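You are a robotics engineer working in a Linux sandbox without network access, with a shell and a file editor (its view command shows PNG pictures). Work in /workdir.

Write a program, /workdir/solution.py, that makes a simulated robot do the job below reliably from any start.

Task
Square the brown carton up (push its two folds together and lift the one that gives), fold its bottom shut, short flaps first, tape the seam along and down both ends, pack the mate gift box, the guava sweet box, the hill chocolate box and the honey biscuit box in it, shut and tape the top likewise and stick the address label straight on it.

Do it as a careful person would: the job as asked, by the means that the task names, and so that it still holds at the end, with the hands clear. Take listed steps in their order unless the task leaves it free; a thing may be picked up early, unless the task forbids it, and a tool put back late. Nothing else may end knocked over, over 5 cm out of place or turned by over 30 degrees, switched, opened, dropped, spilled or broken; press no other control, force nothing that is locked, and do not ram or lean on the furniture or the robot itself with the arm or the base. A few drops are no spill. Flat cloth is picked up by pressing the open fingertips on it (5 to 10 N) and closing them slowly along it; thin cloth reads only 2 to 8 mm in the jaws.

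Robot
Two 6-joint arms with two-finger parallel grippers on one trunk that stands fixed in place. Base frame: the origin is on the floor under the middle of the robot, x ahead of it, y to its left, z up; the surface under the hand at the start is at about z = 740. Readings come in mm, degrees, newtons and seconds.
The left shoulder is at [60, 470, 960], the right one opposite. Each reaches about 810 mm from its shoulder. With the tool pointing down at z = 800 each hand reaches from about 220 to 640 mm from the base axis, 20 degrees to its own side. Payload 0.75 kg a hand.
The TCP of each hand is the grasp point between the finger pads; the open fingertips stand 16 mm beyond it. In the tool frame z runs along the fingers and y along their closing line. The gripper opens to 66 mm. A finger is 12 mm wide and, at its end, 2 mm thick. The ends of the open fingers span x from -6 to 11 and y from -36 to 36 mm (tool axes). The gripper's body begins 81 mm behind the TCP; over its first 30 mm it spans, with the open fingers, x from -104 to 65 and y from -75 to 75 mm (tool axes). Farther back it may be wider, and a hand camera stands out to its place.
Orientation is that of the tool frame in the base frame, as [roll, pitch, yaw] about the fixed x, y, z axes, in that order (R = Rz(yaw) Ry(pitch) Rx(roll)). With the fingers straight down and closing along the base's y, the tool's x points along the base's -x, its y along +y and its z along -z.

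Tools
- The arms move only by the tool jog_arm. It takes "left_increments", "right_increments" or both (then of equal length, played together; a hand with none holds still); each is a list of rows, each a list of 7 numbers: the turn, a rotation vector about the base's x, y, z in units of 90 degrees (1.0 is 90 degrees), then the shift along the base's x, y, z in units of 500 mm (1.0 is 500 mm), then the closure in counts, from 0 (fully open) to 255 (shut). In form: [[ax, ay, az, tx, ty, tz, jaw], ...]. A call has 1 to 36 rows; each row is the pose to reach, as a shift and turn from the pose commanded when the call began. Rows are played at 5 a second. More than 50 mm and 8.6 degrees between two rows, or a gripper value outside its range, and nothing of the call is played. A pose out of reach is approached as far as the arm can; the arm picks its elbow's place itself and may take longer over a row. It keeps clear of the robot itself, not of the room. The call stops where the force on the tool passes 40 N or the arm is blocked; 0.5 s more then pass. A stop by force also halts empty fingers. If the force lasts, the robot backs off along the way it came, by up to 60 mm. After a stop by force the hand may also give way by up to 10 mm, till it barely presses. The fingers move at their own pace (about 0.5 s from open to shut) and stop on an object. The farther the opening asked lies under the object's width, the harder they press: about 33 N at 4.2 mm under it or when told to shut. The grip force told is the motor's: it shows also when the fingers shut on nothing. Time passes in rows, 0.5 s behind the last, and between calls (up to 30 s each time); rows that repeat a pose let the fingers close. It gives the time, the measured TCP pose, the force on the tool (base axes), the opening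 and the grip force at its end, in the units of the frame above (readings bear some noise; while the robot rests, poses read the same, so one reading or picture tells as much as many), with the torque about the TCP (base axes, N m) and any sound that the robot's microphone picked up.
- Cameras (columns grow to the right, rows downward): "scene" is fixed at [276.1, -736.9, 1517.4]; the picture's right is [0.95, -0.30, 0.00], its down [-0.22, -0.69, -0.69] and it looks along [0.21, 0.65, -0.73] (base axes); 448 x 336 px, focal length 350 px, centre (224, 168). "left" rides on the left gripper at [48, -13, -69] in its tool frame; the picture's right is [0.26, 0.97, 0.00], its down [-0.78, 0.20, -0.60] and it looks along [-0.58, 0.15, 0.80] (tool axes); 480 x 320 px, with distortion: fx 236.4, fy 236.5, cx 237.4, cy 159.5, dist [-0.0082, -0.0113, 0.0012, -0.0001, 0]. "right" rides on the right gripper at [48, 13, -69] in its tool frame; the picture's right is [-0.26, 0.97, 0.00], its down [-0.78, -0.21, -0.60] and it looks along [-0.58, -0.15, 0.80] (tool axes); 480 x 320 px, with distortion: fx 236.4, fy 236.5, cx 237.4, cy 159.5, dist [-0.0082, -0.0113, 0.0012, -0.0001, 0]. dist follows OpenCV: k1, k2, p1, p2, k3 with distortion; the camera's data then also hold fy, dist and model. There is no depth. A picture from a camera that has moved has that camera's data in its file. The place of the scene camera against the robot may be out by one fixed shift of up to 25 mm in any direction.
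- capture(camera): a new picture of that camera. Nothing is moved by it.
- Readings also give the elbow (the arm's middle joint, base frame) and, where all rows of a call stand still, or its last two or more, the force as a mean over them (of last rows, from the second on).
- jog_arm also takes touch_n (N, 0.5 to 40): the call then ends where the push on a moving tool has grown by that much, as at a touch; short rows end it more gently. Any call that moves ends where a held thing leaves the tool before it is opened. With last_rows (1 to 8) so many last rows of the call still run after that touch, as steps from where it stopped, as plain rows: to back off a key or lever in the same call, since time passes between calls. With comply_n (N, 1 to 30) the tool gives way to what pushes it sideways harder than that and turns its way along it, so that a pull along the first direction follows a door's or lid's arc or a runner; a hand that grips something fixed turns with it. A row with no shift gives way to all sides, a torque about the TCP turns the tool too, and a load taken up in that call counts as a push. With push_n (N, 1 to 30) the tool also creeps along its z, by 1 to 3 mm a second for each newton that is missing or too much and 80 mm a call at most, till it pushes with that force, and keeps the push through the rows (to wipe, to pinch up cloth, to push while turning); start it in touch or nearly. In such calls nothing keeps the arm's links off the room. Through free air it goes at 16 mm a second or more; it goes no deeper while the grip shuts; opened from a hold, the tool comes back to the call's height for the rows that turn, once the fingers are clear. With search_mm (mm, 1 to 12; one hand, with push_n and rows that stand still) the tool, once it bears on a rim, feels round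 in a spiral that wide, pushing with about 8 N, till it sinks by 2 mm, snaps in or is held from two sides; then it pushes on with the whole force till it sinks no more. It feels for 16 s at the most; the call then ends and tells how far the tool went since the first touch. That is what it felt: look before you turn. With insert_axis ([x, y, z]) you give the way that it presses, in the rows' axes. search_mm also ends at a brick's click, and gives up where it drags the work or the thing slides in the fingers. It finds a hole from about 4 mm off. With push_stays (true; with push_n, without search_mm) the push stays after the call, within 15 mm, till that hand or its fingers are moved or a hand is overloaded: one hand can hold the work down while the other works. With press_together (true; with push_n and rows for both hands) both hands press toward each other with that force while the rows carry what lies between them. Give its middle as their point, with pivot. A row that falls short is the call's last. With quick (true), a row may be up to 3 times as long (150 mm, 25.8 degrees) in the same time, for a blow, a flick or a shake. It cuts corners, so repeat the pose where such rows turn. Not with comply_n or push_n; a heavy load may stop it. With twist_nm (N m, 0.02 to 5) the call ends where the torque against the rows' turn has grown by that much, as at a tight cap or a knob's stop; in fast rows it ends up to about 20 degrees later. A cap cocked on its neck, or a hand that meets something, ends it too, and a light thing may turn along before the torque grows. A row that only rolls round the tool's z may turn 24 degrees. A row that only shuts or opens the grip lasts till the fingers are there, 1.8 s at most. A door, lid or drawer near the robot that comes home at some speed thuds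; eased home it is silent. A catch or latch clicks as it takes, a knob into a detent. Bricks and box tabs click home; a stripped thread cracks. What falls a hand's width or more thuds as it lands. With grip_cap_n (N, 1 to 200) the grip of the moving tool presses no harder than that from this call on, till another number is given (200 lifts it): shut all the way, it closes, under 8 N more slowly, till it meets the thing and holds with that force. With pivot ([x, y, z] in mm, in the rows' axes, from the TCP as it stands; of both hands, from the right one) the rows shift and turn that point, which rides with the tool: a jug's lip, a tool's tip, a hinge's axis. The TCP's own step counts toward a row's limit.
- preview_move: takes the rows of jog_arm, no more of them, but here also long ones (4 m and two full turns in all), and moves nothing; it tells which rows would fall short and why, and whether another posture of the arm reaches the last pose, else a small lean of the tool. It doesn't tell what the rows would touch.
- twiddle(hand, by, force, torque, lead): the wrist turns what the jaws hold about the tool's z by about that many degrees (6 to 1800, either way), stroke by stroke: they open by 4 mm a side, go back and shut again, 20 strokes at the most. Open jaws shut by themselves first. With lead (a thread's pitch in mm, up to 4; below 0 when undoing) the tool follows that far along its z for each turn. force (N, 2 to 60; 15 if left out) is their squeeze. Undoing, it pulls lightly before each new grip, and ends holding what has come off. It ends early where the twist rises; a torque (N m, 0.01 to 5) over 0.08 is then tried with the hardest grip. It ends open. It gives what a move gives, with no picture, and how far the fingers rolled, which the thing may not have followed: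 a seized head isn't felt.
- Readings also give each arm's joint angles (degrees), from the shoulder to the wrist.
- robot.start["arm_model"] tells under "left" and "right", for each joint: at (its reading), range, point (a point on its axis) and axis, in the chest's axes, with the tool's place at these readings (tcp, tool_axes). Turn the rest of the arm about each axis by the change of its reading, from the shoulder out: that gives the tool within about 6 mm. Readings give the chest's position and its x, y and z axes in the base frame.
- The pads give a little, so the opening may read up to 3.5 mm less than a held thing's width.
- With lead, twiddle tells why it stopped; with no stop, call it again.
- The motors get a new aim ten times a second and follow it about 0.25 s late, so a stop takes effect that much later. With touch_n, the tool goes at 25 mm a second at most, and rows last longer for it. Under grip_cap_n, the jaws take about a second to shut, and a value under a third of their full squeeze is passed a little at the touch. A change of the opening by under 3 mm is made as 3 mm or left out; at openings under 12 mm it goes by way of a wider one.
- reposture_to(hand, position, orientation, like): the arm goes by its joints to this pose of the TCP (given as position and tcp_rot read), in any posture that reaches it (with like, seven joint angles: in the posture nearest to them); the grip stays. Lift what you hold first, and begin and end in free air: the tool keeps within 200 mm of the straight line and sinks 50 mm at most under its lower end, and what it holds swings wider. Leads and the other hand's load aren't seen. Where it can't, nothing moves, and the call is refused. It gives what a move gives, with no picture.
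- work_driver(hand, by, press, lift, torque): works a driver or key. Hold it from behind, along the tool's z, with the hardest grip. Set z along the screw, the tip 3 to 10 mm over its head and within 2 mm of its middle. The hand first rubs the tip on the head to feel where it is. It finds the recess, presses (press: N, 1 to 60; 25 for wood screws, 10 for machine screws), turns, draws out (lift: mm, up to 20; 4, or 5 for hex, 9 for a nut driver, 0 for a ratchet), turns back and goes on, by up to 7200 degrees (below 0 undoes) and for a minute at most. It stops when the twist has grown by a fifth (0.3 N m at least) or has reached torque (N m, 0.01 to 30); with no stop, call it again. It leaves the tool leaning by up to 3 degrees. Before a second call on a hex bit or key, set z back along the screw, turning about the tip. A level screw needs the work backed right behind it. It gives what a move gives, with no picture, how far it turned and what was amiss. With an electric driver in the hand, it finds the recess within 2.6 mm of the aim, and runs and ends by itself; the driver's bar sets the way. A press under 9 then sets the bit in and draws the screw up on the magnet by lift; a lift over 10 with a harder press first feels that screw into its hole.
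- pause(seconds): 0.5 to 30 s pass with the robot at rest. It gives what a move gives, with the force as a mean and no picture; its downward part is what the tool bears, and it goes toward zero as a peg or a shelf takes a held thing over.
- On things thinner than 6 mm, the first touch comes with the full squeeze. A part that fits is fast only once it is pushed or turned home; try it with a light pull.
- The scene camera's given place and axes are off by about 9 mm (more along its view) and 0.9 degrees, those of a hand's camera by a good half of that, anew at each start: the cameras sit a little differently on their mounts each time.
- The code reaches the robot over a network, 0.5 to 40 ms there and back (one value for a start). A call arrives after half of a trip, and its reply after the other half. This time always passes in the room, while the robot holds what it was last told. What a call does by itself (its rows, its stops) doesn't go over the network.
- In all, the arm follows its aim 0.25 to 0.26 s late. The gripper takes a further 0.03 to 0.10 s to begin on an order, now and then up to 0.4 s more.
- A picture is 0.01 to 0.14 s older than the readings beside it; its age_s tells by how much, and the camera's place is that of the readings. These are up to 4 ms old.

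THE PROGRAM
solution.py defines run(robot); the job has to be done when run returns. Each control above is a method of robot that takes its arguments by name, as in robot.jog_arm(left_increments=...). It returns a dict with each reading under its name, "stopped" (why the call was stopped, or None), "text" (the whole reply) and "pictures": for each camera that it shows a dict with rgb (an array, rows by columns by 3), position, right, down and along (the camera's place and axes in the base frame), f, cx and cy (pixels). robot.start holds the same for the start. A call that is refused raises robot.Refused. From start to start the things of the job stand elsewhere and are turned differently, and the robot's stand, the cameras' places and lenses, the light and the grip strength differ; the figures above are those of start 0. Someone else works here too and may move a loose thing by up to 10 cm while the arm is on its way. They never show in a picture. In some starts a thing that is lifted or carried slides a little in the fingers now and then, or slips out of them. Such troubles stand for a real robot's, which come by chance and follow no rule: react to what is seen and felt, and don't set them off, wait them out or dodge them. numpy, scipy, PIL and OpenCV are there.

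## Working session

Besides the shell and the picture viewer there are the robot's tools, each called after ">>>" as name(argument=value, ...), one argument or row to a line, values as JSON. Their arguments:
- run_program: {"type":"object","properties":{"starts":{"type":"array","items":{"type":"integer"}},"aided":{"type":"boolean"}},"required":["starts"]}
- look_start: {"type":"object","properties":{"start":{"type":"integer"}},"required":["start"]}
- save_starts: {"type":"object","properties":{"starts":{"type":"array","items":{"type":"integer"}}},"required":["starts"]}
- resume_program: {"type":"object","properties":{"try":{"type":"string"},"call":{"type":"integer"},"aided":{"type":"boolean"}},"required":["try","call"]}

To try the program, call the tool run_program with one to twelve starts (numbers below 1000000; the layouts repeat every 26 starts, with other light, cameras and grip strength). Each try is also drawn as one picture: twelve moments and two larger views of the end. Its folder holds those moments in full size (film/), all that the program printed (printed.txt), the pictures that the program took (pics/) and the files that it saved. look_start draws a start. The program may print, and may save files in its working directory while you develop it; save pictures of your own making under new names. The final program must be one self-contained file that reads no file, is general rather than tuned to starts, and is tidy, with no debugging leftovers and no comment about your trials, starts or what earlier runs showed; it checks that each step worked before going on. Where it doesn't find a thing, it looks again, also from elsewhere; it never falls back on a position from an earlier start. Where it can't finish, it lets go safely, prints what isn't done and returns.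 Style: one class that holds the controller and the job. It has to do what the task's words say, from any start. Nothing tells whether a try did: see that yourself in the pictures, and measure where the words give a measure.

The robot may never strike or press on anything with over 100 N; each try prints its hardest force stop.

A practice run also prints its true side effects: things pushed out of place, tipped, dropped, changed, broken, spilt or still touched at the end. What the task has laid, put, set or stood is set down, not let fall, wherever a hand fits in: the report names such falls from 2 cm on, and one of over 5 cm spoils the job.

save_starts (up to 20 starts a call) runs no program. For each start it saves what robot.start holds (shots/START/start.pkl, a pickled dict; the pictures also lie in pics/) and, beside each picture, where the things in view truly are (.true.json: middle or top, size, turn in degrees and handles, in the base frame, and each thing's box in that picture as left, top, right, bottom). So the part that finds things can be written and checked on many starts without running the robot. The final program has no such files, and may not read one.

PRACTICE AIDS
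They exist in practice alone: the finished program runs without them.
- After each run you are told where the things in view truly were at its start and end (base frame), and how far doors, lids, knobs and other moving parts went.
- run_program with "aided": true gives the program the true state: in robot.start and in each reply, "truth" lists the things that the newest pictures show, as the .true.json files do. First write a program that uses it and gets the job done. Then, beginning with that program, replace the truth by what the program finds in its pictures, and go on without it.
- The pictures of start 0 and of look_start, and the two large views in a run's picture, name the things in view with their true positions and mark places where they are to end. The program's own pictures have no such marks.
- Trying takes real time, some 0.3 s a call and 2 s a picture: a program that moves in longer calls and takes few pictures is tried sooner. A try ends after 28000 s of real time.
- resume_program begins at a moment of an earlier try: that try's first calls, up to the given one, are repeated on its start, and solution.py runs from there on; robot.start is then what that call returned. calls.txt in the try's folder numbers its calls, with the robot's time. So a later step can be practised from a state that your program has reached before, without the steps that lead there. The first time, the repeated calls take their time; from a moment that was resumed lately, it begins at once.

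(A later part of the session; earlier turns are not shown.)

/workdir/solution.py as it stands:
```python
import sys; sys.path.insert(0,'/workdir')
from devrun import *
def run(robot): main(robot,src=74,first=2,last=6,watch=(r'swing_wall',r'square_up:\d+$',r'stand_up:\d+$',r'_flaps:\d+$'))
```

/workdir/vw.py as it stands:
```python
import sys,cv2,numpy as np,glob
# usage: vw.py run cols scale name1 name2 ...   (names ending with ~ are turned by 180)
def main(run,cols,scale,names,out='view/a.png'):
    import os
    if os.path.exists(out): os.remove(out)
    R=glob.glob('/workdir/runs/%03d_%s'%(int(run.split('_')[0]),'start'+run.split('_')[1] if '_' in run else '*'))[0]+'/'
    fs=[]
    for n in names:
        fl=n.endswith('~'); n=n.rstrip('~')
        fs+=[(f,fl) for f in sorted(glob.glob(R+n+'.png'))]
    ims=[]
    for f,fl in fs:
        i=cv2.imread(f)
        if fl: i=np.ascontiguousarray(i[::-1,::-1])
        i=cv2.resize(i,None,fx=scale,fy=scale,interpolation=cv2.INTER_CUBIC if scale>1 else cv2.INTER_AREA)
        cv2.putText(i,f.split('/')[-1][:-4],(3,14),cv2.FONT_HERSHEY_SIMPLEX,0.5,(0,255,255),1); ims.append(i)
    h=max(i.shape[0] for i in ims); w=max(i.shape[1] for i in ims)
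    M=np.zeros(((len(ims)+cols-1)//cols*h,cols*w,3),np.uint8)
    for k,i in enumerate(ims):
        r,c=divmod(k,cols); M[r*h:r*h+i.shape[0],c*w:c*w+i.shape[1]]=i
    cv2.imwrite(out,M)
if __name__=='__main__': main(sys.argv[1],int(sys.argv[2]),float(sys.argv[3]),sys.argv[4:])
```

```bash
cd /workdir; for r in 055 056 057 061; do echo == $r; cat runs/${r}_start13/solution.py | cut -c1-300 | tail -n +3; cat runs/${r}_start13/printed.txt | cut -c1-200; done; grep -n -A8 "def gunpose\|def hold\|def astride" dev.py | cut -c1-220
```

```text
== 055
def run(robot):
    d=Dev(robot,(54,149)); d.lax=1
    h='right'
    c,n=A(387,-114,929),Rz(80)@X; l=np.cross(Z,n); B=np.array([l,n,Z])
    gp=lambda s,z,e,o=0: gunpose(c+s*l+z*Z+o*n,e,l,beta=36)
    def st(tag,cam='left'):
        d.state(tag,cam,pic=tag); P=gunstate(d); d.show(h); print('   M',d.r['right_moment'],None if P is None else B@(P-c))
    d.go(h,gp(-135,-45,96),step=8,quiet=True); st('a0','scene')
    d.go(h,gp(-120,-45,96),step=8,quiet=True); st('a1','scene')
    d.go(h,gp(-120,-10,94),gp(-120,15,88),step=8,quiet=True); st('a2')
    d.go(h,gp(-115,25,82),gp(-105,22,75),gp(-90,10,70),step=8,turn=3,quiet=True); st('a3')
    d.go(h,gp(-40,5,70),step=8,quiet=True); st('a4'); d.cap('scene','a5')
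#151 a0 front [372.0, -199.0, 876.0] -10.0 90 bbf 88 bw 89 fbf 90 lbf 90 ltf -0 lw 91 rbf 93 rw 91
    roller [ 519.3 -139.5  850.6] in tool [-156.   -37.1  126. ] tcp in gun [-59.4 -15.3  -1.3] beta 39 []
#151  r p [ 582.8 -151.6 1044. ] e [ 10.1  -4.9 -28.9] [-2.   2.3  1.1] F [18.2  4.9 -2. ] w 21.9 q [ 17  40  46  50  76 115]
   M [-0.09, -0.25, -0.01] [-134.8   -2.2  -78.4]
#153 a1 front [372.0, -199.0, 876.0] -10.0 90 bbf 88 bw 89 fbf 90 lbf 90 ltf -0 lw 91 rbf 93 rw 91
    roller [ 518.  -145.   850.7] in tool [-156.3  -30.5  126.8] tcp in gun [-59.1 -15.7  -0.7] beta 39 []
#153  r p [ 572.8 -156.5 1046.4] e [ 14.9 -12.4 -26.5] [-2.2  1.8  0.4] F [18.9  3.9 -1.7] w 22.1 q [ 17  36  53  50  74 113]
   M [-0.22, -0.47, 0.08] [-134.4   -7.8  -78.3]
#155 a2 front [372.0, -199.0, 876.0] -10.0 90 bbf 88 btf -4 bw 89 fbf 90 lbf 90 ltf -0 lw 91 rbf 93
    roller [ 520.7 -137.4  910.5] in tool [-155.   -25.4  128.5] tcp in gun [-58.4 -15.7  -0.7] beta 40 []
#155  r p [ 545.9 -145.9 1111.7] e [ 14.4  -6.4 -26.9] [-2.   2.6  0.9] F [16.1  3.8 -0.5] w 22.3 q [ 20  28  54  46  73 115]
   M [-0.01, -0.15, 0.09] [-135.7    0.2  -18.5]
   ['heard: rip']
#157 a3 front [372.0, -199.0, 876.0] -10.0 90 bbf 88 btf -4 bw 89 fbf 90 lbf 90 ltf -0 lw 91 rbf 93
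    roller [ 519.4 -136.6  920.9] in tool [-152.1  -11.9  134.4] tcp in gun [-58.7 -15.   -0.9] beta 41 []
#157  r p [ 461.7 -135.4 1115.9] e [ 20.2 -11.8 -16.4] [-3.   0.8 -0. ] F [13.1  2.6 -2.1] w 23.7 q [ 29   5  89  41  47 101]
   M [0.03, -0.7, -0.07] [-134.3    0.7   -8.1]
   ['heard: rip']
#159 a4 front [371.0, -200.0, 876.0] -10.0 90 bbf 90 btf -4 bw 88 fbf 90 lbf 90 ltf -0 lw 92 rbf 93
    roller [ 479.8 -117.5  941.1] in tool [-155.4   11.   129.7] tcp in gun [-58.4 -16.6  -0.6] beta 39 []
#159  r p [ 398.3 -114.5 1126.7] e [ 6.1  0.4 -0.6] [-1.6 -0.3  1.8] F [5.8 3.  4.2] w 26.2 q [ 37  -3  97  39  42 105]
   M [-0.05, -0.43, 0.11] [-92.   12.7  12.1]
== 056
def run(robot):
    d=Dev(robot,(53,131)); d.lax=1
    h='right'
    d.go('left',(d.pose('left')[0]-Z*18,d.pose('left')[1]),quiet=True)
    G=Rz(33); c=A(469,-462,769); p=c+G@A(-52,-17,0); R=G@Ry(-36)@FL@Rz(180)
    d.jgo(h,p+Z*130,R,60,quiet=True); d.settle({h:(p+Z*60,R)},n=2); d.cap(h,'a0')
    d.go(h,d.c(h)-Z*58,step=15); d.settle({h:(p+2*Z,R)},n=1); d.show(h)
    d.grip(h,255,n=5); d.cap(h,'a1'); gunstate(d)
    d.go(h,d.c(h)+Z*100,step=10,hold=2); d.cap(h,'a2'); gunstate(d)
    d.go(h,d.c(h)+Z*150,step=15,hold=3); d.cap(h,'a3'); gunstate(d); d.cap('scene','a4')
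#137  r p [ 432.4 -503.9  768.9] e [-1.9  3.4  3.5] [0.6 1.  1.8] F [-1.   0.9  3. ] w 49.9 q [-20  24 133  93  28  40]
#138  r p [ 432.7 -503.9  768.7] e [-3.9  4.1  1.2] [0.8 1.2 1.6] F [-3.5  0.9  2.2] w 49.9 q [-20  24 133  93  28  40]
#139  r p [ 433.2 -505.   768.7] e [-3.4  3.   1.2] [0.4 1.1 1.8] F [-2.   0.6  1.1] w 21.9 q [-20  24 133  93  28  40]
    roller [ 515.9 -318.3  768.9] in tool [ 138.8 -111.8   99.7] tcp in gun [-56.7  -1.3   0.3] beta 34 []
#141  r p [ 427.6 -503.7  856.2] e [ -9.    4.3 -11.3] [0.6 2.8 2.1] F [ 0.5  0.2 -8.7] w 21.9 q [-20   8 132  59  33  78]
    roller [ 505.7 -320.   807. ] in tool [ 107.9 -109.9  136.2] tcp in gun [-58.5  -2.8   3.2] beta 49 []
#143  r p [ 432.3 -506.  1003.3] e [ -4.3   2.  -14.2] [0.7 3.2 2.3] F [ 1.   0.2 -8.1] w 21.9 q [-20  -8 117  34  55 111]
    roller [ 508.4 -322.8  953. ] in tool [ 106.3 -109.8  136. ] tcp in gun [-57.5  -3.    3.5] beta 49 []
== 057
def run(robot):
    d=Dev(robot,(56,145)); d.lax=1
    h='right'
    c,n=A(387,-114,929),Rz(80)@X; l=np.cross(Z,n); B=np.array([l,n,Z])
    def gp(s,z,e,o=0):
        p,R=gunpose(c+s*l+z*Z+o*n,e,l,beta=50,gx=-57); return p,R@Rz(180)
    def st(tag,cam='right'):
        d.state(tag,cam,pic=tag); P=gunstate(d); d.show(h); print('   M',d.r['right_moment'],None if P is None else B@(P-c))
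    d.jgo(h,*gp(-150,-10,85,-110),quiet=True); d.go(h,gp(-150,-30,86),hold=2,quiet=True); st('a0')
    d.go(h,gp(-120,-30,86),step=8,quiet=True); st('a1')
    d.go(h,gp(-115,10,80),gp(-105,25,70),gp(-80,15,60),step=8,turn=3,quiet=True); st('a2')
    d.go(h,gp(-30,0,55),step=8,quiet=True); st('a3')
    d.go('left',d.c('left')+Z*35+n*30,d.c('left')+Z*70+n*90,quiet=True); st('a4','scene')
    RL=frame(-Z-n*1.0,x=Z); p=c+l*20+n*70-RL[:,2]*16
    d.jgo('left',p+Z*45,RL,150,quiet=True); d.go('left',p-Z*18,step=10); st('a5','left')
    d.go(h,gp(40,-3,50),step=8,quiet=True); st('b0','left')
    d.go(h,gp(120,-3,42),step=8,quiet=True); st('b1','scene')
    d.go(h,gp(150,-3,38),step=8,quiet=True); st('b2','scene')
#148 a0 back [399.0, -28.0, 876.0] None None bbf 89 btf -4 bw 89 fbf 90 lbf 90 ltf -0 lw 91 rbf 93 rw 91
    roller [ 530.2 -139.1  885. ] in tool [122.   37.9 155.6] tcp in gun [-56.7 -15.3  -3.4] beta 53 []
#148  r p [ 554.3 -143.6 1084.8] e [  0.3  -0.2 -14.6] [-1.7  0.5  0. ] F [-11.2  -4.7  -8.9] w 21.9 q [ 24  33  45  30  77 -58]
   M [0.13, 0.01, 0.03] [-145.4    0.2  -44. ]
#150 a1 back [399.0, -28.0, 876.0] None None bbf 89 btf -4 bw 89 fbf 90 lbf 90 ltf -0 lw 91 rbf 93 rw 91
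    roller [ 519.7 -147.   874.9] in tool [124.   33.4 154.9] tcp in gun [-56.6 -15.4  -3.1] beta 52 []
#150  r p [ 539.1 -147.  1075.2] e [ 14.6  -8.8 -24.2] [-2.4  0.3 -1.2] F [16.8  4.2 -0.1] w 21.9 q [ 25  28  56  29  72 -59]
   M [0.06, -0.33, 0.02] [-136.4   -9.4  -54.1]
   ['heard: rip, rip']
#152 a2 back [399.0, -28.0, 876.0] None None bbf 90 btf -4 bw 89 fbf 90 lbf 90 ltf -0 lw 91 rbf 93 rw 91
    roller [ 475.7 -129.2  941.2] in tool [123.6  30.2 152.9] tcp in gun [-54.4 -16.   -2.6] beta 52 []
#152  r p [ 402.5 -114.8 1125.6] e [ 5.9  0.9 -7.1] [-1.8 -0.5  0.2] F [6.6 5.5 2.7] w 21.9 q [ 45  -2  93   3  42 -48]
   M [-0.11, -0.04, 0.01] [-90.    0.4  12.2]
   ['heard: rip']
#154 a3 back [388.0, -32.0, 881.0] None None bbf 90 btf -6 bw 89 fbf 90 lbf 91 ltf -0 lw 91 rbf 93 rw 91
    roller [ 454.8 -137.   947.3] in tool [121.9  35.5 152.9] tcp in gun [-54.3 -16.4  -2. ] beta 52 []
#154  r p [ 363.  -121.3 1122.9] e [ 31.6 -17.1  12.1] [-0.2 -3.2 -3.7] F [16.7  3.  10.1] w 21.6 q [ 54 -10 105 -19  34 -26]
   M [0.0, -0.14, -0.08] [-70.8 -10.8  18.3]
   ['heard: rip']
#156 a4 back [369.0, -9.0, 876.0] None None bbf 90 btf 1 bw 89 fbf 90 lbf 90 ltf -0 lw 91 rbf 93 rw 91
    roller [ 432.  -120.   940.4] in tool [122.7  32.3 152.6] tcp in gun [-54.  -15.9  -0.8] beta 51 []
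#156  r p [ 339.9 -106.  1115.7] e [ 8.5 -1.8  4.9] [-0.8 -2.2 -0.5] F [2.1 3.1 3.9] w 22.1 q [ 57 -10 106 -19  35 -26]
   M [-0.04, -0.49, 0.02] [-45.4   1.9  11.4]
#158  l p [381.4 -35.4 948.6] e [-0.  -5.  26.3] [-1.5  0.9  0.4] F [-2.3  2.8 16.4] w 25.8 q [ 46  34  74  48  52 103]
#159 a5 back [367.0, -16.0, 876.0] None None bbf 90 btf -3 bw 89 fbf 90 lbf 90 ltf -0 lw 91
    roller [ 427.8 -123.   939.6] in tool [126.1  31.5 149.7] tcp in gun [-53.7 -16.   -0.3] beta 50 []
#159  r p [ 336.  -104.4 1114.3] e [ 4.6 -0.2  3.5] [-1.1 -2.2  0.1] F [1.5 1.3 3.8] w 21.9 q [ 58 -10 106 -19  35 -26]
   M [-0.21, -0.44, -0.04] [-41.7  -1.7  10.6]
   ['heard: rip, rip']
#161 b0 back [367.0, -17.0, 876.0] None None bbf 90 btf -4 bw 89 fbf 90 lbf 90 ltf -0 lw 91
    roller [ 363.2 -110.2  939.9] in tool [125.5  27.7 149.8] tcp in gun [-52.8 -15.9  -0.4] beta 50 []
#161  r p [ 253.4  -88.1 1102.4] e [6.2 1.3 2.8] [-1.7 -2.4  0.5] F [3.7 3.6 4.5] w 22.1 q [ 76 -14 113 -45  41   3]
   M [-0.12, -0.61, 0.08] [24.1 -0.4 10.9]
   ['heard: rip, rip']
#163 b1 back [367.0, -17.0, 876.0] None None bbf 90 btf -4 bw 89 fbf 90 lbf 90 ltf -0 lw 91
    roller [ 281.1 -100.6  940.1] in tool [126.6  27.7 148.4] tcp in gun [-52.4 -15.6  -0.2] beta 50 []
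#163  r p [ 150.8  -73.3 1085.3] e [ 5.2 -1.9  1.6] [-1.6 -2.3  0.2] F [ 1.7 -4.5  1.5] w 22.1 q [ 99 -10 115 -64  58  27]
   M [-0.15, -0.42, 0.14] [106.6  -5.2  11.1]
#165 b2 back [367.0, -17.0, 876.0] None None bbf 90 btf -4 bw 89 fbf 90 lbf 90 ltf -0 lw 91
    roller [252.  -93.5 941. ] in tool [123.8  27.1 149.4] tcp in gun [-51.3 -15.9  -0.2] beta 50 []
#165  r p [ 111.   -67.1 1074.4] e [ 5.5 -2.7 -0.2] [-2.  -2.7  0.4] F [ 3.  -4.7  0.3] w 22.1 q [107  -5 115 -68  66  33]
   M [-0.23, -0.53, 0.14] [136.5  -3.3  12. ]
== 061
def run(robot):
    d=Dev(robot,(57,165)); d.lax=1
    h='right'
    c,n=A(349,-102,929),Rz(76)@X; l=np.cross(Z,n); B=np.array([l,n,Z])
    def gp(s,z,e,o=0):
        p,R=gunpose(c+s*l+z*Z+o*n,e,l,beta=50,gx=-52); return p,R@Rz(180)
    def st(tag,cam='right'):
        d.state(tag,cam); g=d.truth['red tape gun']; p,R=d.pose(h); gc=A(*g['centre']); gy=-R[:,1]; gx=unit(gc-A(*g['handles'][0])-17*gy); gy=unit(gy-gx*(gx@gy))
        print('    roller',B@(gc+141.5*gx-50.5*gy-c),'read',B@(p+R@A(122,35,150)-c),'F',B@d.F(h),'M',d.r['right_moment'])
    d.go(h,gp(122,-3,30),gp(140,-3,30),step=5,turn=3,quiet=True); st('a0')
    for k,(s,z,e) in enumerate(((122,0,30),(108,2,30),(106,-20,30),(106,-42,30),(106,-42,38),(106,-42,46),(106,-42,54))):
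        d.go(h,gp(s,z,e),step=4,turn=3,quiet=True); st('b%d'%k)
    d.go(h,gp(150,-42,54),step=8,quiet=True)
    d.go('left',d.c('left')+Z*60,quiet=True)
    d.jgo('left',*d.lookpose('left',c+l*170+n*190+Z*30,c+l*130-Z*50),0,quiet=True); d.cap('left','c0')
    d.go(h,gp(170,100,54),gp(170,100,54,-150),step=15,quiet=True); d.cap('left','c1')
    G=Rz(33); p=A(469,-462,769)+G@A(-52,-17,0); R=G@Ry(-36)@FL@Rz(180)
    d.jgo(h,p+Z*280,R,quiet=True); d.go(h,p+Z*70,quiet=True); d.go(h,p-Z*3,step=10,hold=1); d.grip(h,60,quiet=True); d.go(h,p+Z*130,step=20,quiet=True); d.cap(h); print(d.truth['red tape gun'])
    d.jgo(h,*d.lookpose(h,c-l*200-n*150+Z*70,c-l*124-Z*30),0); d.cap(h,'c2')
   ['heard: rip']
#167 a0 back [367.0, -17.0, 876.0] None None bbf 90 btf -4 bw 89 fbf 90 lbf 90 ltf -0 lw 91
    roller [127.6  -3.2   8.5] read [131.6  -0.1   1.5] F [-2.  -4.2  0.4] M [-0.08, -0.28, -0.02]
#169 b0 back [367.0, -17.0, 876.0] None None bbf 90 btf -4 bw 89 fbf 90 lbf 90 ltf -0 lw 91
    roller [137.7  -3.3 -19. ] read [130.5  -0.7 -11.8] F [ 6.6  6.2 -4.5] M [0.08, 0.61, -0.14]
   ['heard: rip']
#171 b1 back [367.0, -17.0, 876.0] None None bbf 90 btf -4 bw 89 fbf 90 lbf 90 ltf -0 lw 91
    roller [136.8  -0.2 -29.4] read [120.6   0.6 -11.5] F [ 8.5  5.9 -5.1] M [0.13, 0.86, -0.25]
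   ['heard: rip']
#173 b2 back [367.0, -17.0, 876.0] None None bbf 90 btf -3 bw 89 fbf 90 lbf 90 ltf -0 lw 91
    roller [134.6   0.4 -41.6] read [119.8   1.1 -25.1] F [ 5.4 -0.8 -1. ] M [0.05, 0.9, -0.22]
#175 b3 back [368.0, -17.0, 876.0] None None bbf 90 btf -3 bw 89 fbf 90 lbf 90 ltf -0 lw 91
    roller [134.6   0.6 -63.6] read [119.5   1.2 -46.5] F [ 5.5 -0.7 -1.2] M [0.09, 0.87, -0.09]
#177 b4 back [368.0, -17.0, 876.0] None None bbf 90 btf -3 bw 89 fbf 90 lbf 90 ltf -0 lw 91
    roller [134.7   1.3 -69.3] read [117.5   1.7 -53.7] F [ 7.2  5.4 -5.7] M [0.29, 0.68, -0.04]
#179 b5 back [368.0, -17.0, 876.0] None None bbf 90 btf -3 bw 89 fbf 90 lbf 90 ltf -0 lw 91
    roller [138.7  -2.5 -66.5] read [119.8  -0.6 -53.1] F [ 6.9  1.  -5.5] M [0.14, 0.48, -0.09]
#181 b6 back [368.0, -17.0, 876.0] None None bbf 90 btf -3 bw 89 fbf 90 lbf 90 ltf -0 lw 91
    roller [147.8  -0.6 -63.1] read [126.6   1.1 -52.4] F [ 7.8  0.8 -2.3] M [0.12, 0.59, -0.11]
   ['heard: snap']
#190  r p [ 433.8 -502.8  770.9] e [-0.8  1.8  4.9] [0.2 0.7 2. ] F [-2.4  0.8  6.5] w 21.9 q [-20  24 132  87  29  44]
{'name': 'red tape gun', 'centre': [471.0, -457.0, 769.0], 'size': [307.0, 125.0, 58.0], 'yaw': 34.0, 'tilt': 0, 'foot_top_z': [740.0, 798.0], 'handles': [[403.0, -523.0, 769.0]]}
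#194  r p [ 517.3 -221.4  959.5] e [ 0.1 -1.4 -2.7] [-1.2 -0.1 -0.5] F [-11.1  -2.   -0.4] w 65.8 q [ 13  44  54  46  98 -46]
178:def gunpose(P,e,t=-X,gx=-52,beta=0):
179-    G=gunR(e,t); return np.asarray(P,float)-G@A(141.5-gx,-33.5,0),G@Ry(-beta)@FL
180-def wallpose(h,C,G,phi,gap,ds=35,tau=30,da=0,cam=1):
181-    """both fingertips across an end wall; G=(axis bottom->top, long to the left, front->back)"""
182-    a,l,n=G.T; sg=-SIDE[h]; phi,tau=np.radians([phi,tau])
183-    w=n*np.sin(phi)-l*np.cos(phi); o=sg*(l*np.sin(phi)+n*np.cos(phi))
184-    z=-o*np.cos(tau)+a*np.sin(tau); R=frame(z,x=cam*a)
185-    return C+sg*(118+gap)*l+2*o+ds*w+da*a-R@A(0,0,16),R
186-def flappose(H,out,a,gam,r=64,dl=0,back=0,cam=1):
--
240:def hold(c,side,n,z=-8,s=70,dn=-15,tau=45,w=0):
241-    t=np.radians(tau); R=frame(-Z*np.cos(t)-side*np.sin(t),x=-n)
242-    return c+s*side+dn*n+z*Z-R@A(0,0,16),R,255
```

```bash
cd /workdir; python3 vw.py 57 3 0.95 a0 a2 a3 a4 b0 b1; cp view/a.png view/b.png; python3 vw.py 61 3 0.95 c0 c1 c2
```

```text
(no output)
```

View /workdir/view/b.png

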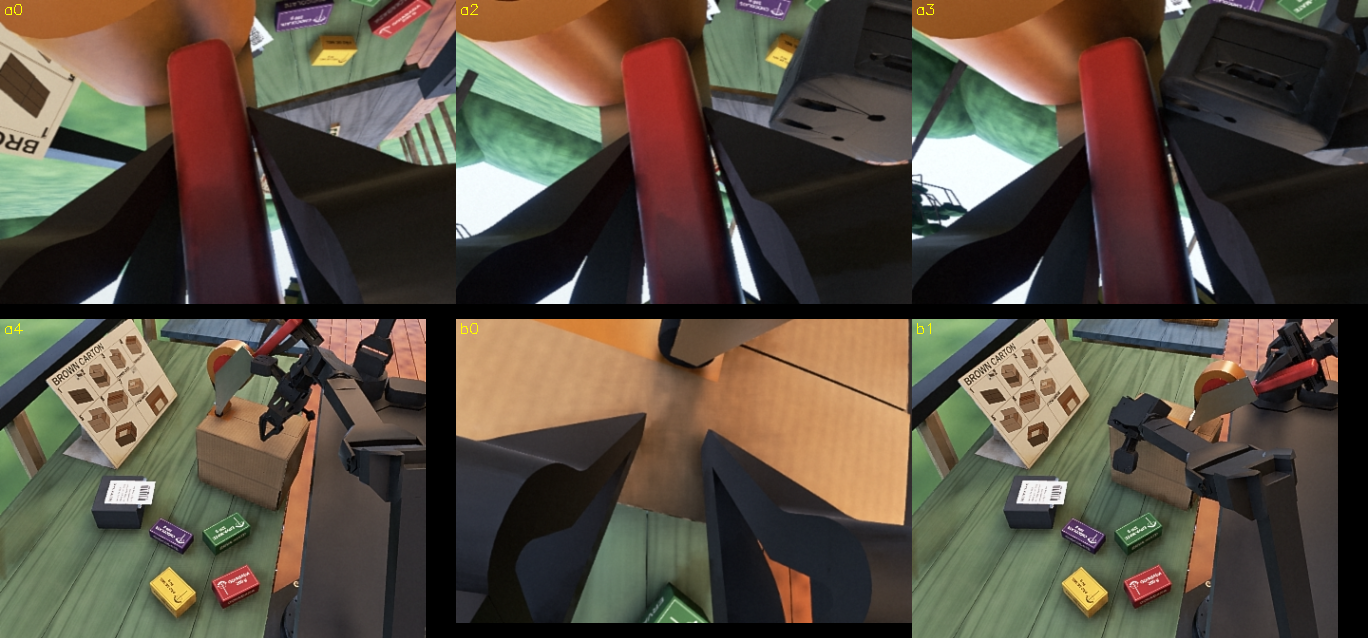

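View /workdir/view/a.png

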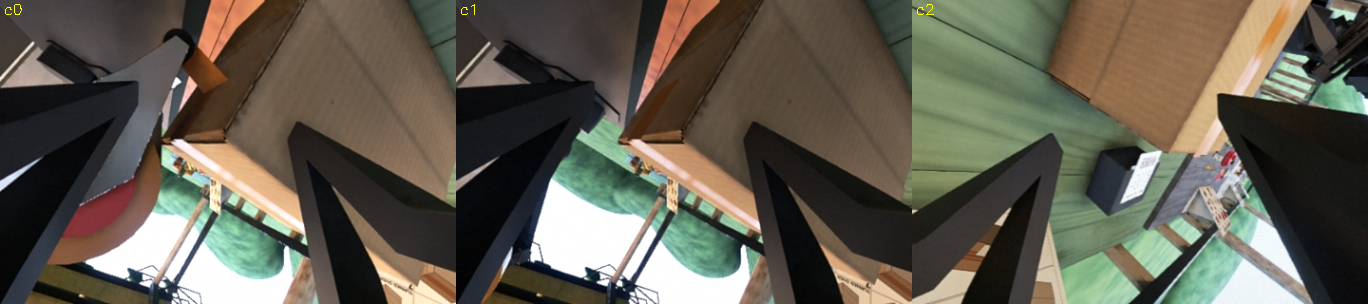

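```bash
cd /workdir; ls; wc -l src/*; cat src/a_head.py
```

```text
__pycache__
build.sh
calib.py
calib2.py
calib3.py
calres.pkl
calres2.pkl
cam.py
colst.py
colst2.py
dev.py
devrun.py
dry.py
fric.py
fric2.py
fric3.py
job.py
kin.py
lg.py
mall.sh
mock.py
mont.py
pics
runs
sag.py
sag2.py
shots
solution.py
src
start0
t_cal.py
tr.py
view
vis.py
vv.py
vw.py
  266 src/a_head.py
  228 src/b_move.py
  159 src/c_see.py
  251 src/d_start.py
  175 src/e_open.py
  100 src/f_flaps.py
   14 src/z_tail.py
 1193 total
"""Makes up, packs, tapes and labels a carton with two arms.

Lengths are in mm and angles in degrees. A pose is (TCP position, tool axes, opening).
The carton's own axes are `along` its seam, toward the robot, and `across` it, toward the left.
"""
import itertools
import re
from types import SimpleNamespace

import cv2
import numpy as np
from scipy.spatial.transform import Rotation

X, Y, Z = np.eye(3)
HANDS = LEFT, RIGHT = 'left', 'right'
SIDE = {LEFT: -1, RIGHT: 1}

# The robot.
SHOULDER = {LEFT: np.array([60.0, 470, 960]), RIGHT: np.array([60.0, -470, 960])}
UPPER_ARM, ELBOW_CRANK, FOREARM, WRIST, REACH = 305.9, 11.31, 300.0, 199.7, 590.0
JOINT_LOW = np.array([-175, -104, 33, -175, -105, -175])
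JOINT_HIGH = np.array([175, 70, 178, 175, 126, 175])
OPEN, FINGERTIP = 66.0, 16.0
STICTION = np.array([.2, .15, .4, .12, .12, .2])
# Spread of an arm's faults: joint zeros, place of the arm, place and turn of its camera.
FAULT_SPREAD = np.array([1, .4, .4, 3, 1.5, 3, 3, 3, 3, 3.5, 3.5, 3.5, .5, .5, .5])
EDGE_NOISE, CELL = 2.0, 4

# The things.
TABLE = 740.0
HALF_LENGTH, HALF_WIDTH, WALL, FLAP = 122.0, 87.0, 101.0, 86.0
BOXES = {'mate gift box': ('green', (105, 55, 40)), 'guava sweet box': ('red', (90, 54, 34)),
         'hill chocolate box': ('purple', (100, 48, 26)), 'honey biscuit box': ('yellow', (85, 55, 40))}
LABEL, LABEL_HEIGHT = (114, 76), 75
HANDLE, HUB, ROLLER = np.array([-52, -17, 0.0]), np.array([37, 10.5, 0]), np.array([141.5, -50.5, 0])
# Where both arms reach the carton well, as (x, y, yaw of `across`).
WORK_SPOT, TURN_SPOT, PACK_SPOT = (365, -95, 60), (375, -60, 85), (360, -25, 85)
# For each box: its place along the seam, the tool's lean toward the robot, and where along the box it is held.
STACKS = {'mate gift box': (-52, 30, 0), 'hill chocolate box': (-52, 30, 0),
          'guava sweet box': (60, -3, -18), 'honey biscuit box': (60, -3, -18)}
# Colours as log(red / green) and log(blue / green), less those of the table.
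TINTS = [('table', 0, 0), ('table', .07, -.09), ('table', -.05, .07), ('grey', .17, .22), ('grey', .1, .36),
         ('green', -.27, -.2), ('red', 1.1, .27), ('red', .75, .27), ('purple', .48, .68),
         ('yellow', .3, -.5), ('yellow', .5, -.7), ('card', .38, -.06), ('card', .53, -.2),
         ('orange', .8, -.15), ('orange', .8, -.55)]


def vec(*parts):
    return np.array(parts, float)


def norm(v):
    return float(np.linalg.norm(v))


def unit(v):
    return v / (norm(v) + 1e-12)


def wrap(angle, period=360):
    return (angle + period / 2) % period - period / 2


def sin(angle):
    return np.sin(np.radians(angle))


def cos(angle):
    return np.cos(np.radians(angle))


def heading(yaw):
    return vec(cos(yaw), sin(yaw), 0)


def yaw_of(v):
    return np.degrees(np.arctan2(v[1], v[0]))


def turn(rotation_vector):
    return cv2.Rodrigues(np.radians(rotation_vector))[0]


def turn_of(matrix):
    return Rotation.from_matrix(matrix).as_rotvec(degrees=True)


def axes(z, x):
    """Tool axes with the fingers along z and the camera's side toward x."""
    z = unit(z)
    y = unit(np.cross(z, x))
    return np.column_stack([np.cross(y, z), y, z])


def leaning(camera_side, *leans):
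    """Axes of a tool that points down and leans by each (direction, angle)."""
    return axes(-Z - sum(way * sin(angle) / cos(angle) for way, angle in leans), camera_side)


def tips_at(point, tool, opening, side=0):
    """The pose with the fingertips' middle (or, by `side`, one fingertip) at a point."""
    return point - tool @ vec(0, side * opening / 2, FINGERTIP), tool, opening


def shifted(pose, shift=0, opening=None):
    return pose[0] + shift, pose[1], pose[2] if opening is None else opening


def backed(pose, distance, opening=None):
    return shifted(pose, -distance * pose[1][:, 2], opening)


def raised(pose):
    return shifted(backed(pose, 25), 35 * Z)


def between(a, b, share):
    return a[0] + (b[0] - a[0]) * share, turn(turn_of(b[1] @ a[1].T) * share) @ a[1], b[2]


def steps(a, b, step, swing):
    return max(norm(b[0] - a[0]) / step, norm(turn_of(b[1] @ a[1].T)) / swing)


def watching(hand, eye, target, roll=0, opening=OPEN):
    """The pose from which a hand's camera sees a target just clear of the fingertips."""
    tool = axes(target - eye, (SHOULDER[hand] - eye) * (1, 1, 0) - 400 * Z) @ turn(Z * roll) @ turn(Y * 22)
    return eye - tool @ vec(48, 13 * SIDE[hand], -69), tool, opening


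def forward(hand, q):
    """TCP, tool axes and elbow at these joint angles."""
    side = SIDE[hand]
    upper = turn(Z * side * q[0]) @ turn(Y * (q[1] + ELBOW_CRANK))
    lower = upper @ turn(Y * (q[2] - ELBOW_CRANK))
    tool = lower @ turn(Z * side * q[3]) @ turn(Y * q[4]) @ turn(Z * side * q[5])
    elbow = SHOULDER[hand] + upper[:, 2] * UPPER_ARM
    return elbow + lower[:, 2] * FOREARM + tool[:, 2] * WRIST, tool, elbow


def inverse(hand, pose, flipped=False):
    """Joint angles for a pose; the arm is stretched toward one that is out of reach."""
    side = SIDE[hand]
    wrist = pose[0] - pose[1][:, 2] * WRIST - SHOULDER[hand]
    bend = np.degrees(np.arccos(np.clip((wrist @ wrist - UPPER_ARM ** 2 - FOREARM ** 2)
                                        / (2 * UPPER_ARM * FOREARM), -1, 1)))
    lean = yaw_of((wrist[2], norm(wrist[:2]))) - yaw_of((UPPER_ARM + FOREARM * cos(bend), FOREARM * sin(bend)))
    m = (turn(Z * yaw_of(wrist)) @ turn(Y * (lean + bend))).T @ pose[1]
    roll, pitch, spin = yaw_of(m[:, 2]), np.degrees(np.arccos(np.clip(m[2, 2], -1, 1))), yaw_of((-m[2, 0], m[2, 1]))
    if flipped:
        roll, pitch, spin = wrap(roll + 180), -pitch, wrap(spin + 180)
    return vec(side * yaw_of(wrist), lean - ELBOW_CRANK, bend + ELBOW_CRANK, side * roll, pitch, side * spin)


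def nudged(hand, pose, q, change):
    """A pose after a small change of its joint angles `q`."""
    (a, a_tool, _), (b, b_tool, _) = forward(hand, q), forward(hand, q + change)
    return pose[0] + b - a, b_tool @ a_tool.T @ pose[1], pose[2]


def sag(q):
    """How far the joints give under the arm's own weight."""
    return vec(0, sin(q[1] + ELBOW_CRANK) + .43 * sin(q[1] + q[2]), .62 * sin(q[1] + q[2]), 0, 0, 0)


def leeway(hand, pose, flipped=False):
    """Degrees between a pose and the nearest joint limit; below zero it is out of reach."""
    q = inverse(hand, pose, flipped)
    spare = REACH - norm(pose[0] - pose[1][:, 2] * WRIST - SHOULDER[hand])
    return min((q - JOINT_LOW).min(), (JOINT_HIGH - q).min(), spare / 2)


def hull(opening):
    """Points on the outside of the gripper, in tool axes."""
    points = [(x * (6 + .325 * d), y * (opening / 2 + 2 + .46 * d), d)
              for d in (0, 15, 30, 50, 75) for x in (-1, 1) for y in (-1, 1)]
    points += itertools.product((-22, 22), (-75, -38, 0, 38, 75), (97, 121))
    points += itertools.product((-120, -85, -50), (-25, 25), (111, 156))
    points += itertools.product((45, 70), (-30, 30), (80, 125))
    points += itertools.product((-30, 30), (-30, 30), (160, 200, 240))
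    return np.array(points) * (1, 1, -1) + Z * FINGERTIP


def block(foot, yaw, size):
    """An upright block as (middle, axes, half size)."""
    return vec(*foot) + Z * size[2] / 2, turn(Z * yaw), vec(*size) / 2


def clearance(points, blocks):
    """Least distance from points to blocks, negative inside."""
    return min((np.abs((points - middle) @ frame) - half).max(1).min() for middle, frame, half in blocks)


def quad(corner, a, b):
    return np.array([corner, corner + a, corner + a + b, corner + b])


def plate(middle, a, b):
    return quad(middle - a / 2 - b / 2, a, b)


def faces(middle, frame, half):
    """The top and the sides of a block."""
    a, b, c = (frame * half).T
    return np.array([plate(middle + c, 2 * a, 2 * b)] + [plate(middle + s * u, 2 * v, 2 * c)
                                                         for u, v in ((a, b), (b, a)) for s in (-1, 1)])


def flat_shape(x, y, yaw):
    """The flat carton, by the middle of its left fold and the way to the right one."""
    fold, u, w = vec(x, y, TABLE), heading(yaw), heading(yaw + 90)
    sheets = (2, 170, 267, 10.5), (170, 410, 275, 13), (2, 240, 274, 3), (240, 410, 267, 6)
    return np.array([plate(fold + u * (a + b) / 2 + Z * z, u * (b - a), w * width) for a, b, width, z in sheets])


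def tube_shape(x, y, yaw, angle):
    """The opened carton on its side, given like the flat one, with the angle at its right foot."""
    u, w = heading(yaw), heading(yaw + 90)
    foot, floor, wall = vec(x, y, TABLE + 2), u * 2 * HALF_LENGTH, (u * cos(angle) + Z * sin(angle)) * 2 * HALF_WIDTH
    return np.array([plate(foot + floor / 2 + k * (wall + 2 * Z), floor, w * 275) for k in (0, 1)]
                    + [plate(foot + wall / 2 + k * floor + (4 * k - 2) * u, wall, w * 267) for k in (0, 1)])


def carton_shape(rim, x, y, yaw, shear, near, far, back, front):
    """The standing carton, with its flaps folded in by the four angles."""
    a, b, quads = heading(yaw + 90) * (HALF_LENGTH + 1.5), heading(yaw + shear) * (HALF_WIDTH + 1.5), []
    for out, side, top, angle in (a, b, rim - 4, near), (-a, b, rim - 4, far), (b, a, rim, back), (-b, a, rim, front):
        inward = unit(np.cross(np.cross(out, side), side))
        quads.append(quad(vec(x, y, TABLE) + out - side, 2 * side, Z * (top - TABLE)))
        width = side - 3 * unit(side)
        quads.append(quad(vec(x, y, top) + out - width, 2 * width, FLAP * (Z * cos(angle) + inward * sin(angle))))
    return np.array(quads)


def gun_shape(origin, frame):
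    """The red parts of the tape gun: its handle and the hub of the roll."""
    rim = [HUB + 36 * heading(a) + 27 * Z for a in range(0, 360, 20)]
    hub = [[HUB + 27 * Z, rim[k - 2], rim[k - 1], rim[k]] for k in range(0, 18, 2)]
    return np.vstack([faces(vec(-93, -17, 0), np.eye(3), vec(60, 11, 15)), hub]) @ frame.T + origin


def outline(quads, shape):
    """Points on the outline of quads in a picture, as (face, edge, share of it, outward normal)."""
    sides = np.roll(quads, -1, 1) - quads
    length = np.linalg.norm(sides, axis=2)
    counts = np.clip(length // 5, 1, 60).astype(int).ravel()
    face, edge = np.divmod(np.repeat(np.arange(len(counts)), counts), 4)
    share = np.concatenate([(np.arange(n) + .5) / n for n in counts])
    point = quads[face, edge] + share[:, None] * sides[face, edge]
    normal = sides[face, edge][:, ::-1] * (1, -1) / (length[face, edge, None] + 1e-9)

    def covered(p):
        offset = p[:, None, None] - quads
        cross = sides[..., 0] * offset[..., 1] - sides[..., 1] * offset[..., 0]
        return ((cross > 0).all(2) | (cross < 0).all(2)).any(1)

    ahead, behind = covered(point + .4 * normal), covered(point - .4 * normal)
    keep = (ahead != behind) & (point > 5).all(1) & (point < vec(shape[1], shape[0]) - 6).all(1)
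    return face[keep], edge[keep], share[keep], (normal * np.where(ahead, -1, 1)[:, None])[keep]


def sample(image, pixels):
    pixels = pixels.astype(np.float32)
    return cv2.remap(image, pixels[..., 0], pixels[..., 1], cv2.INTER_LINEAR)
```

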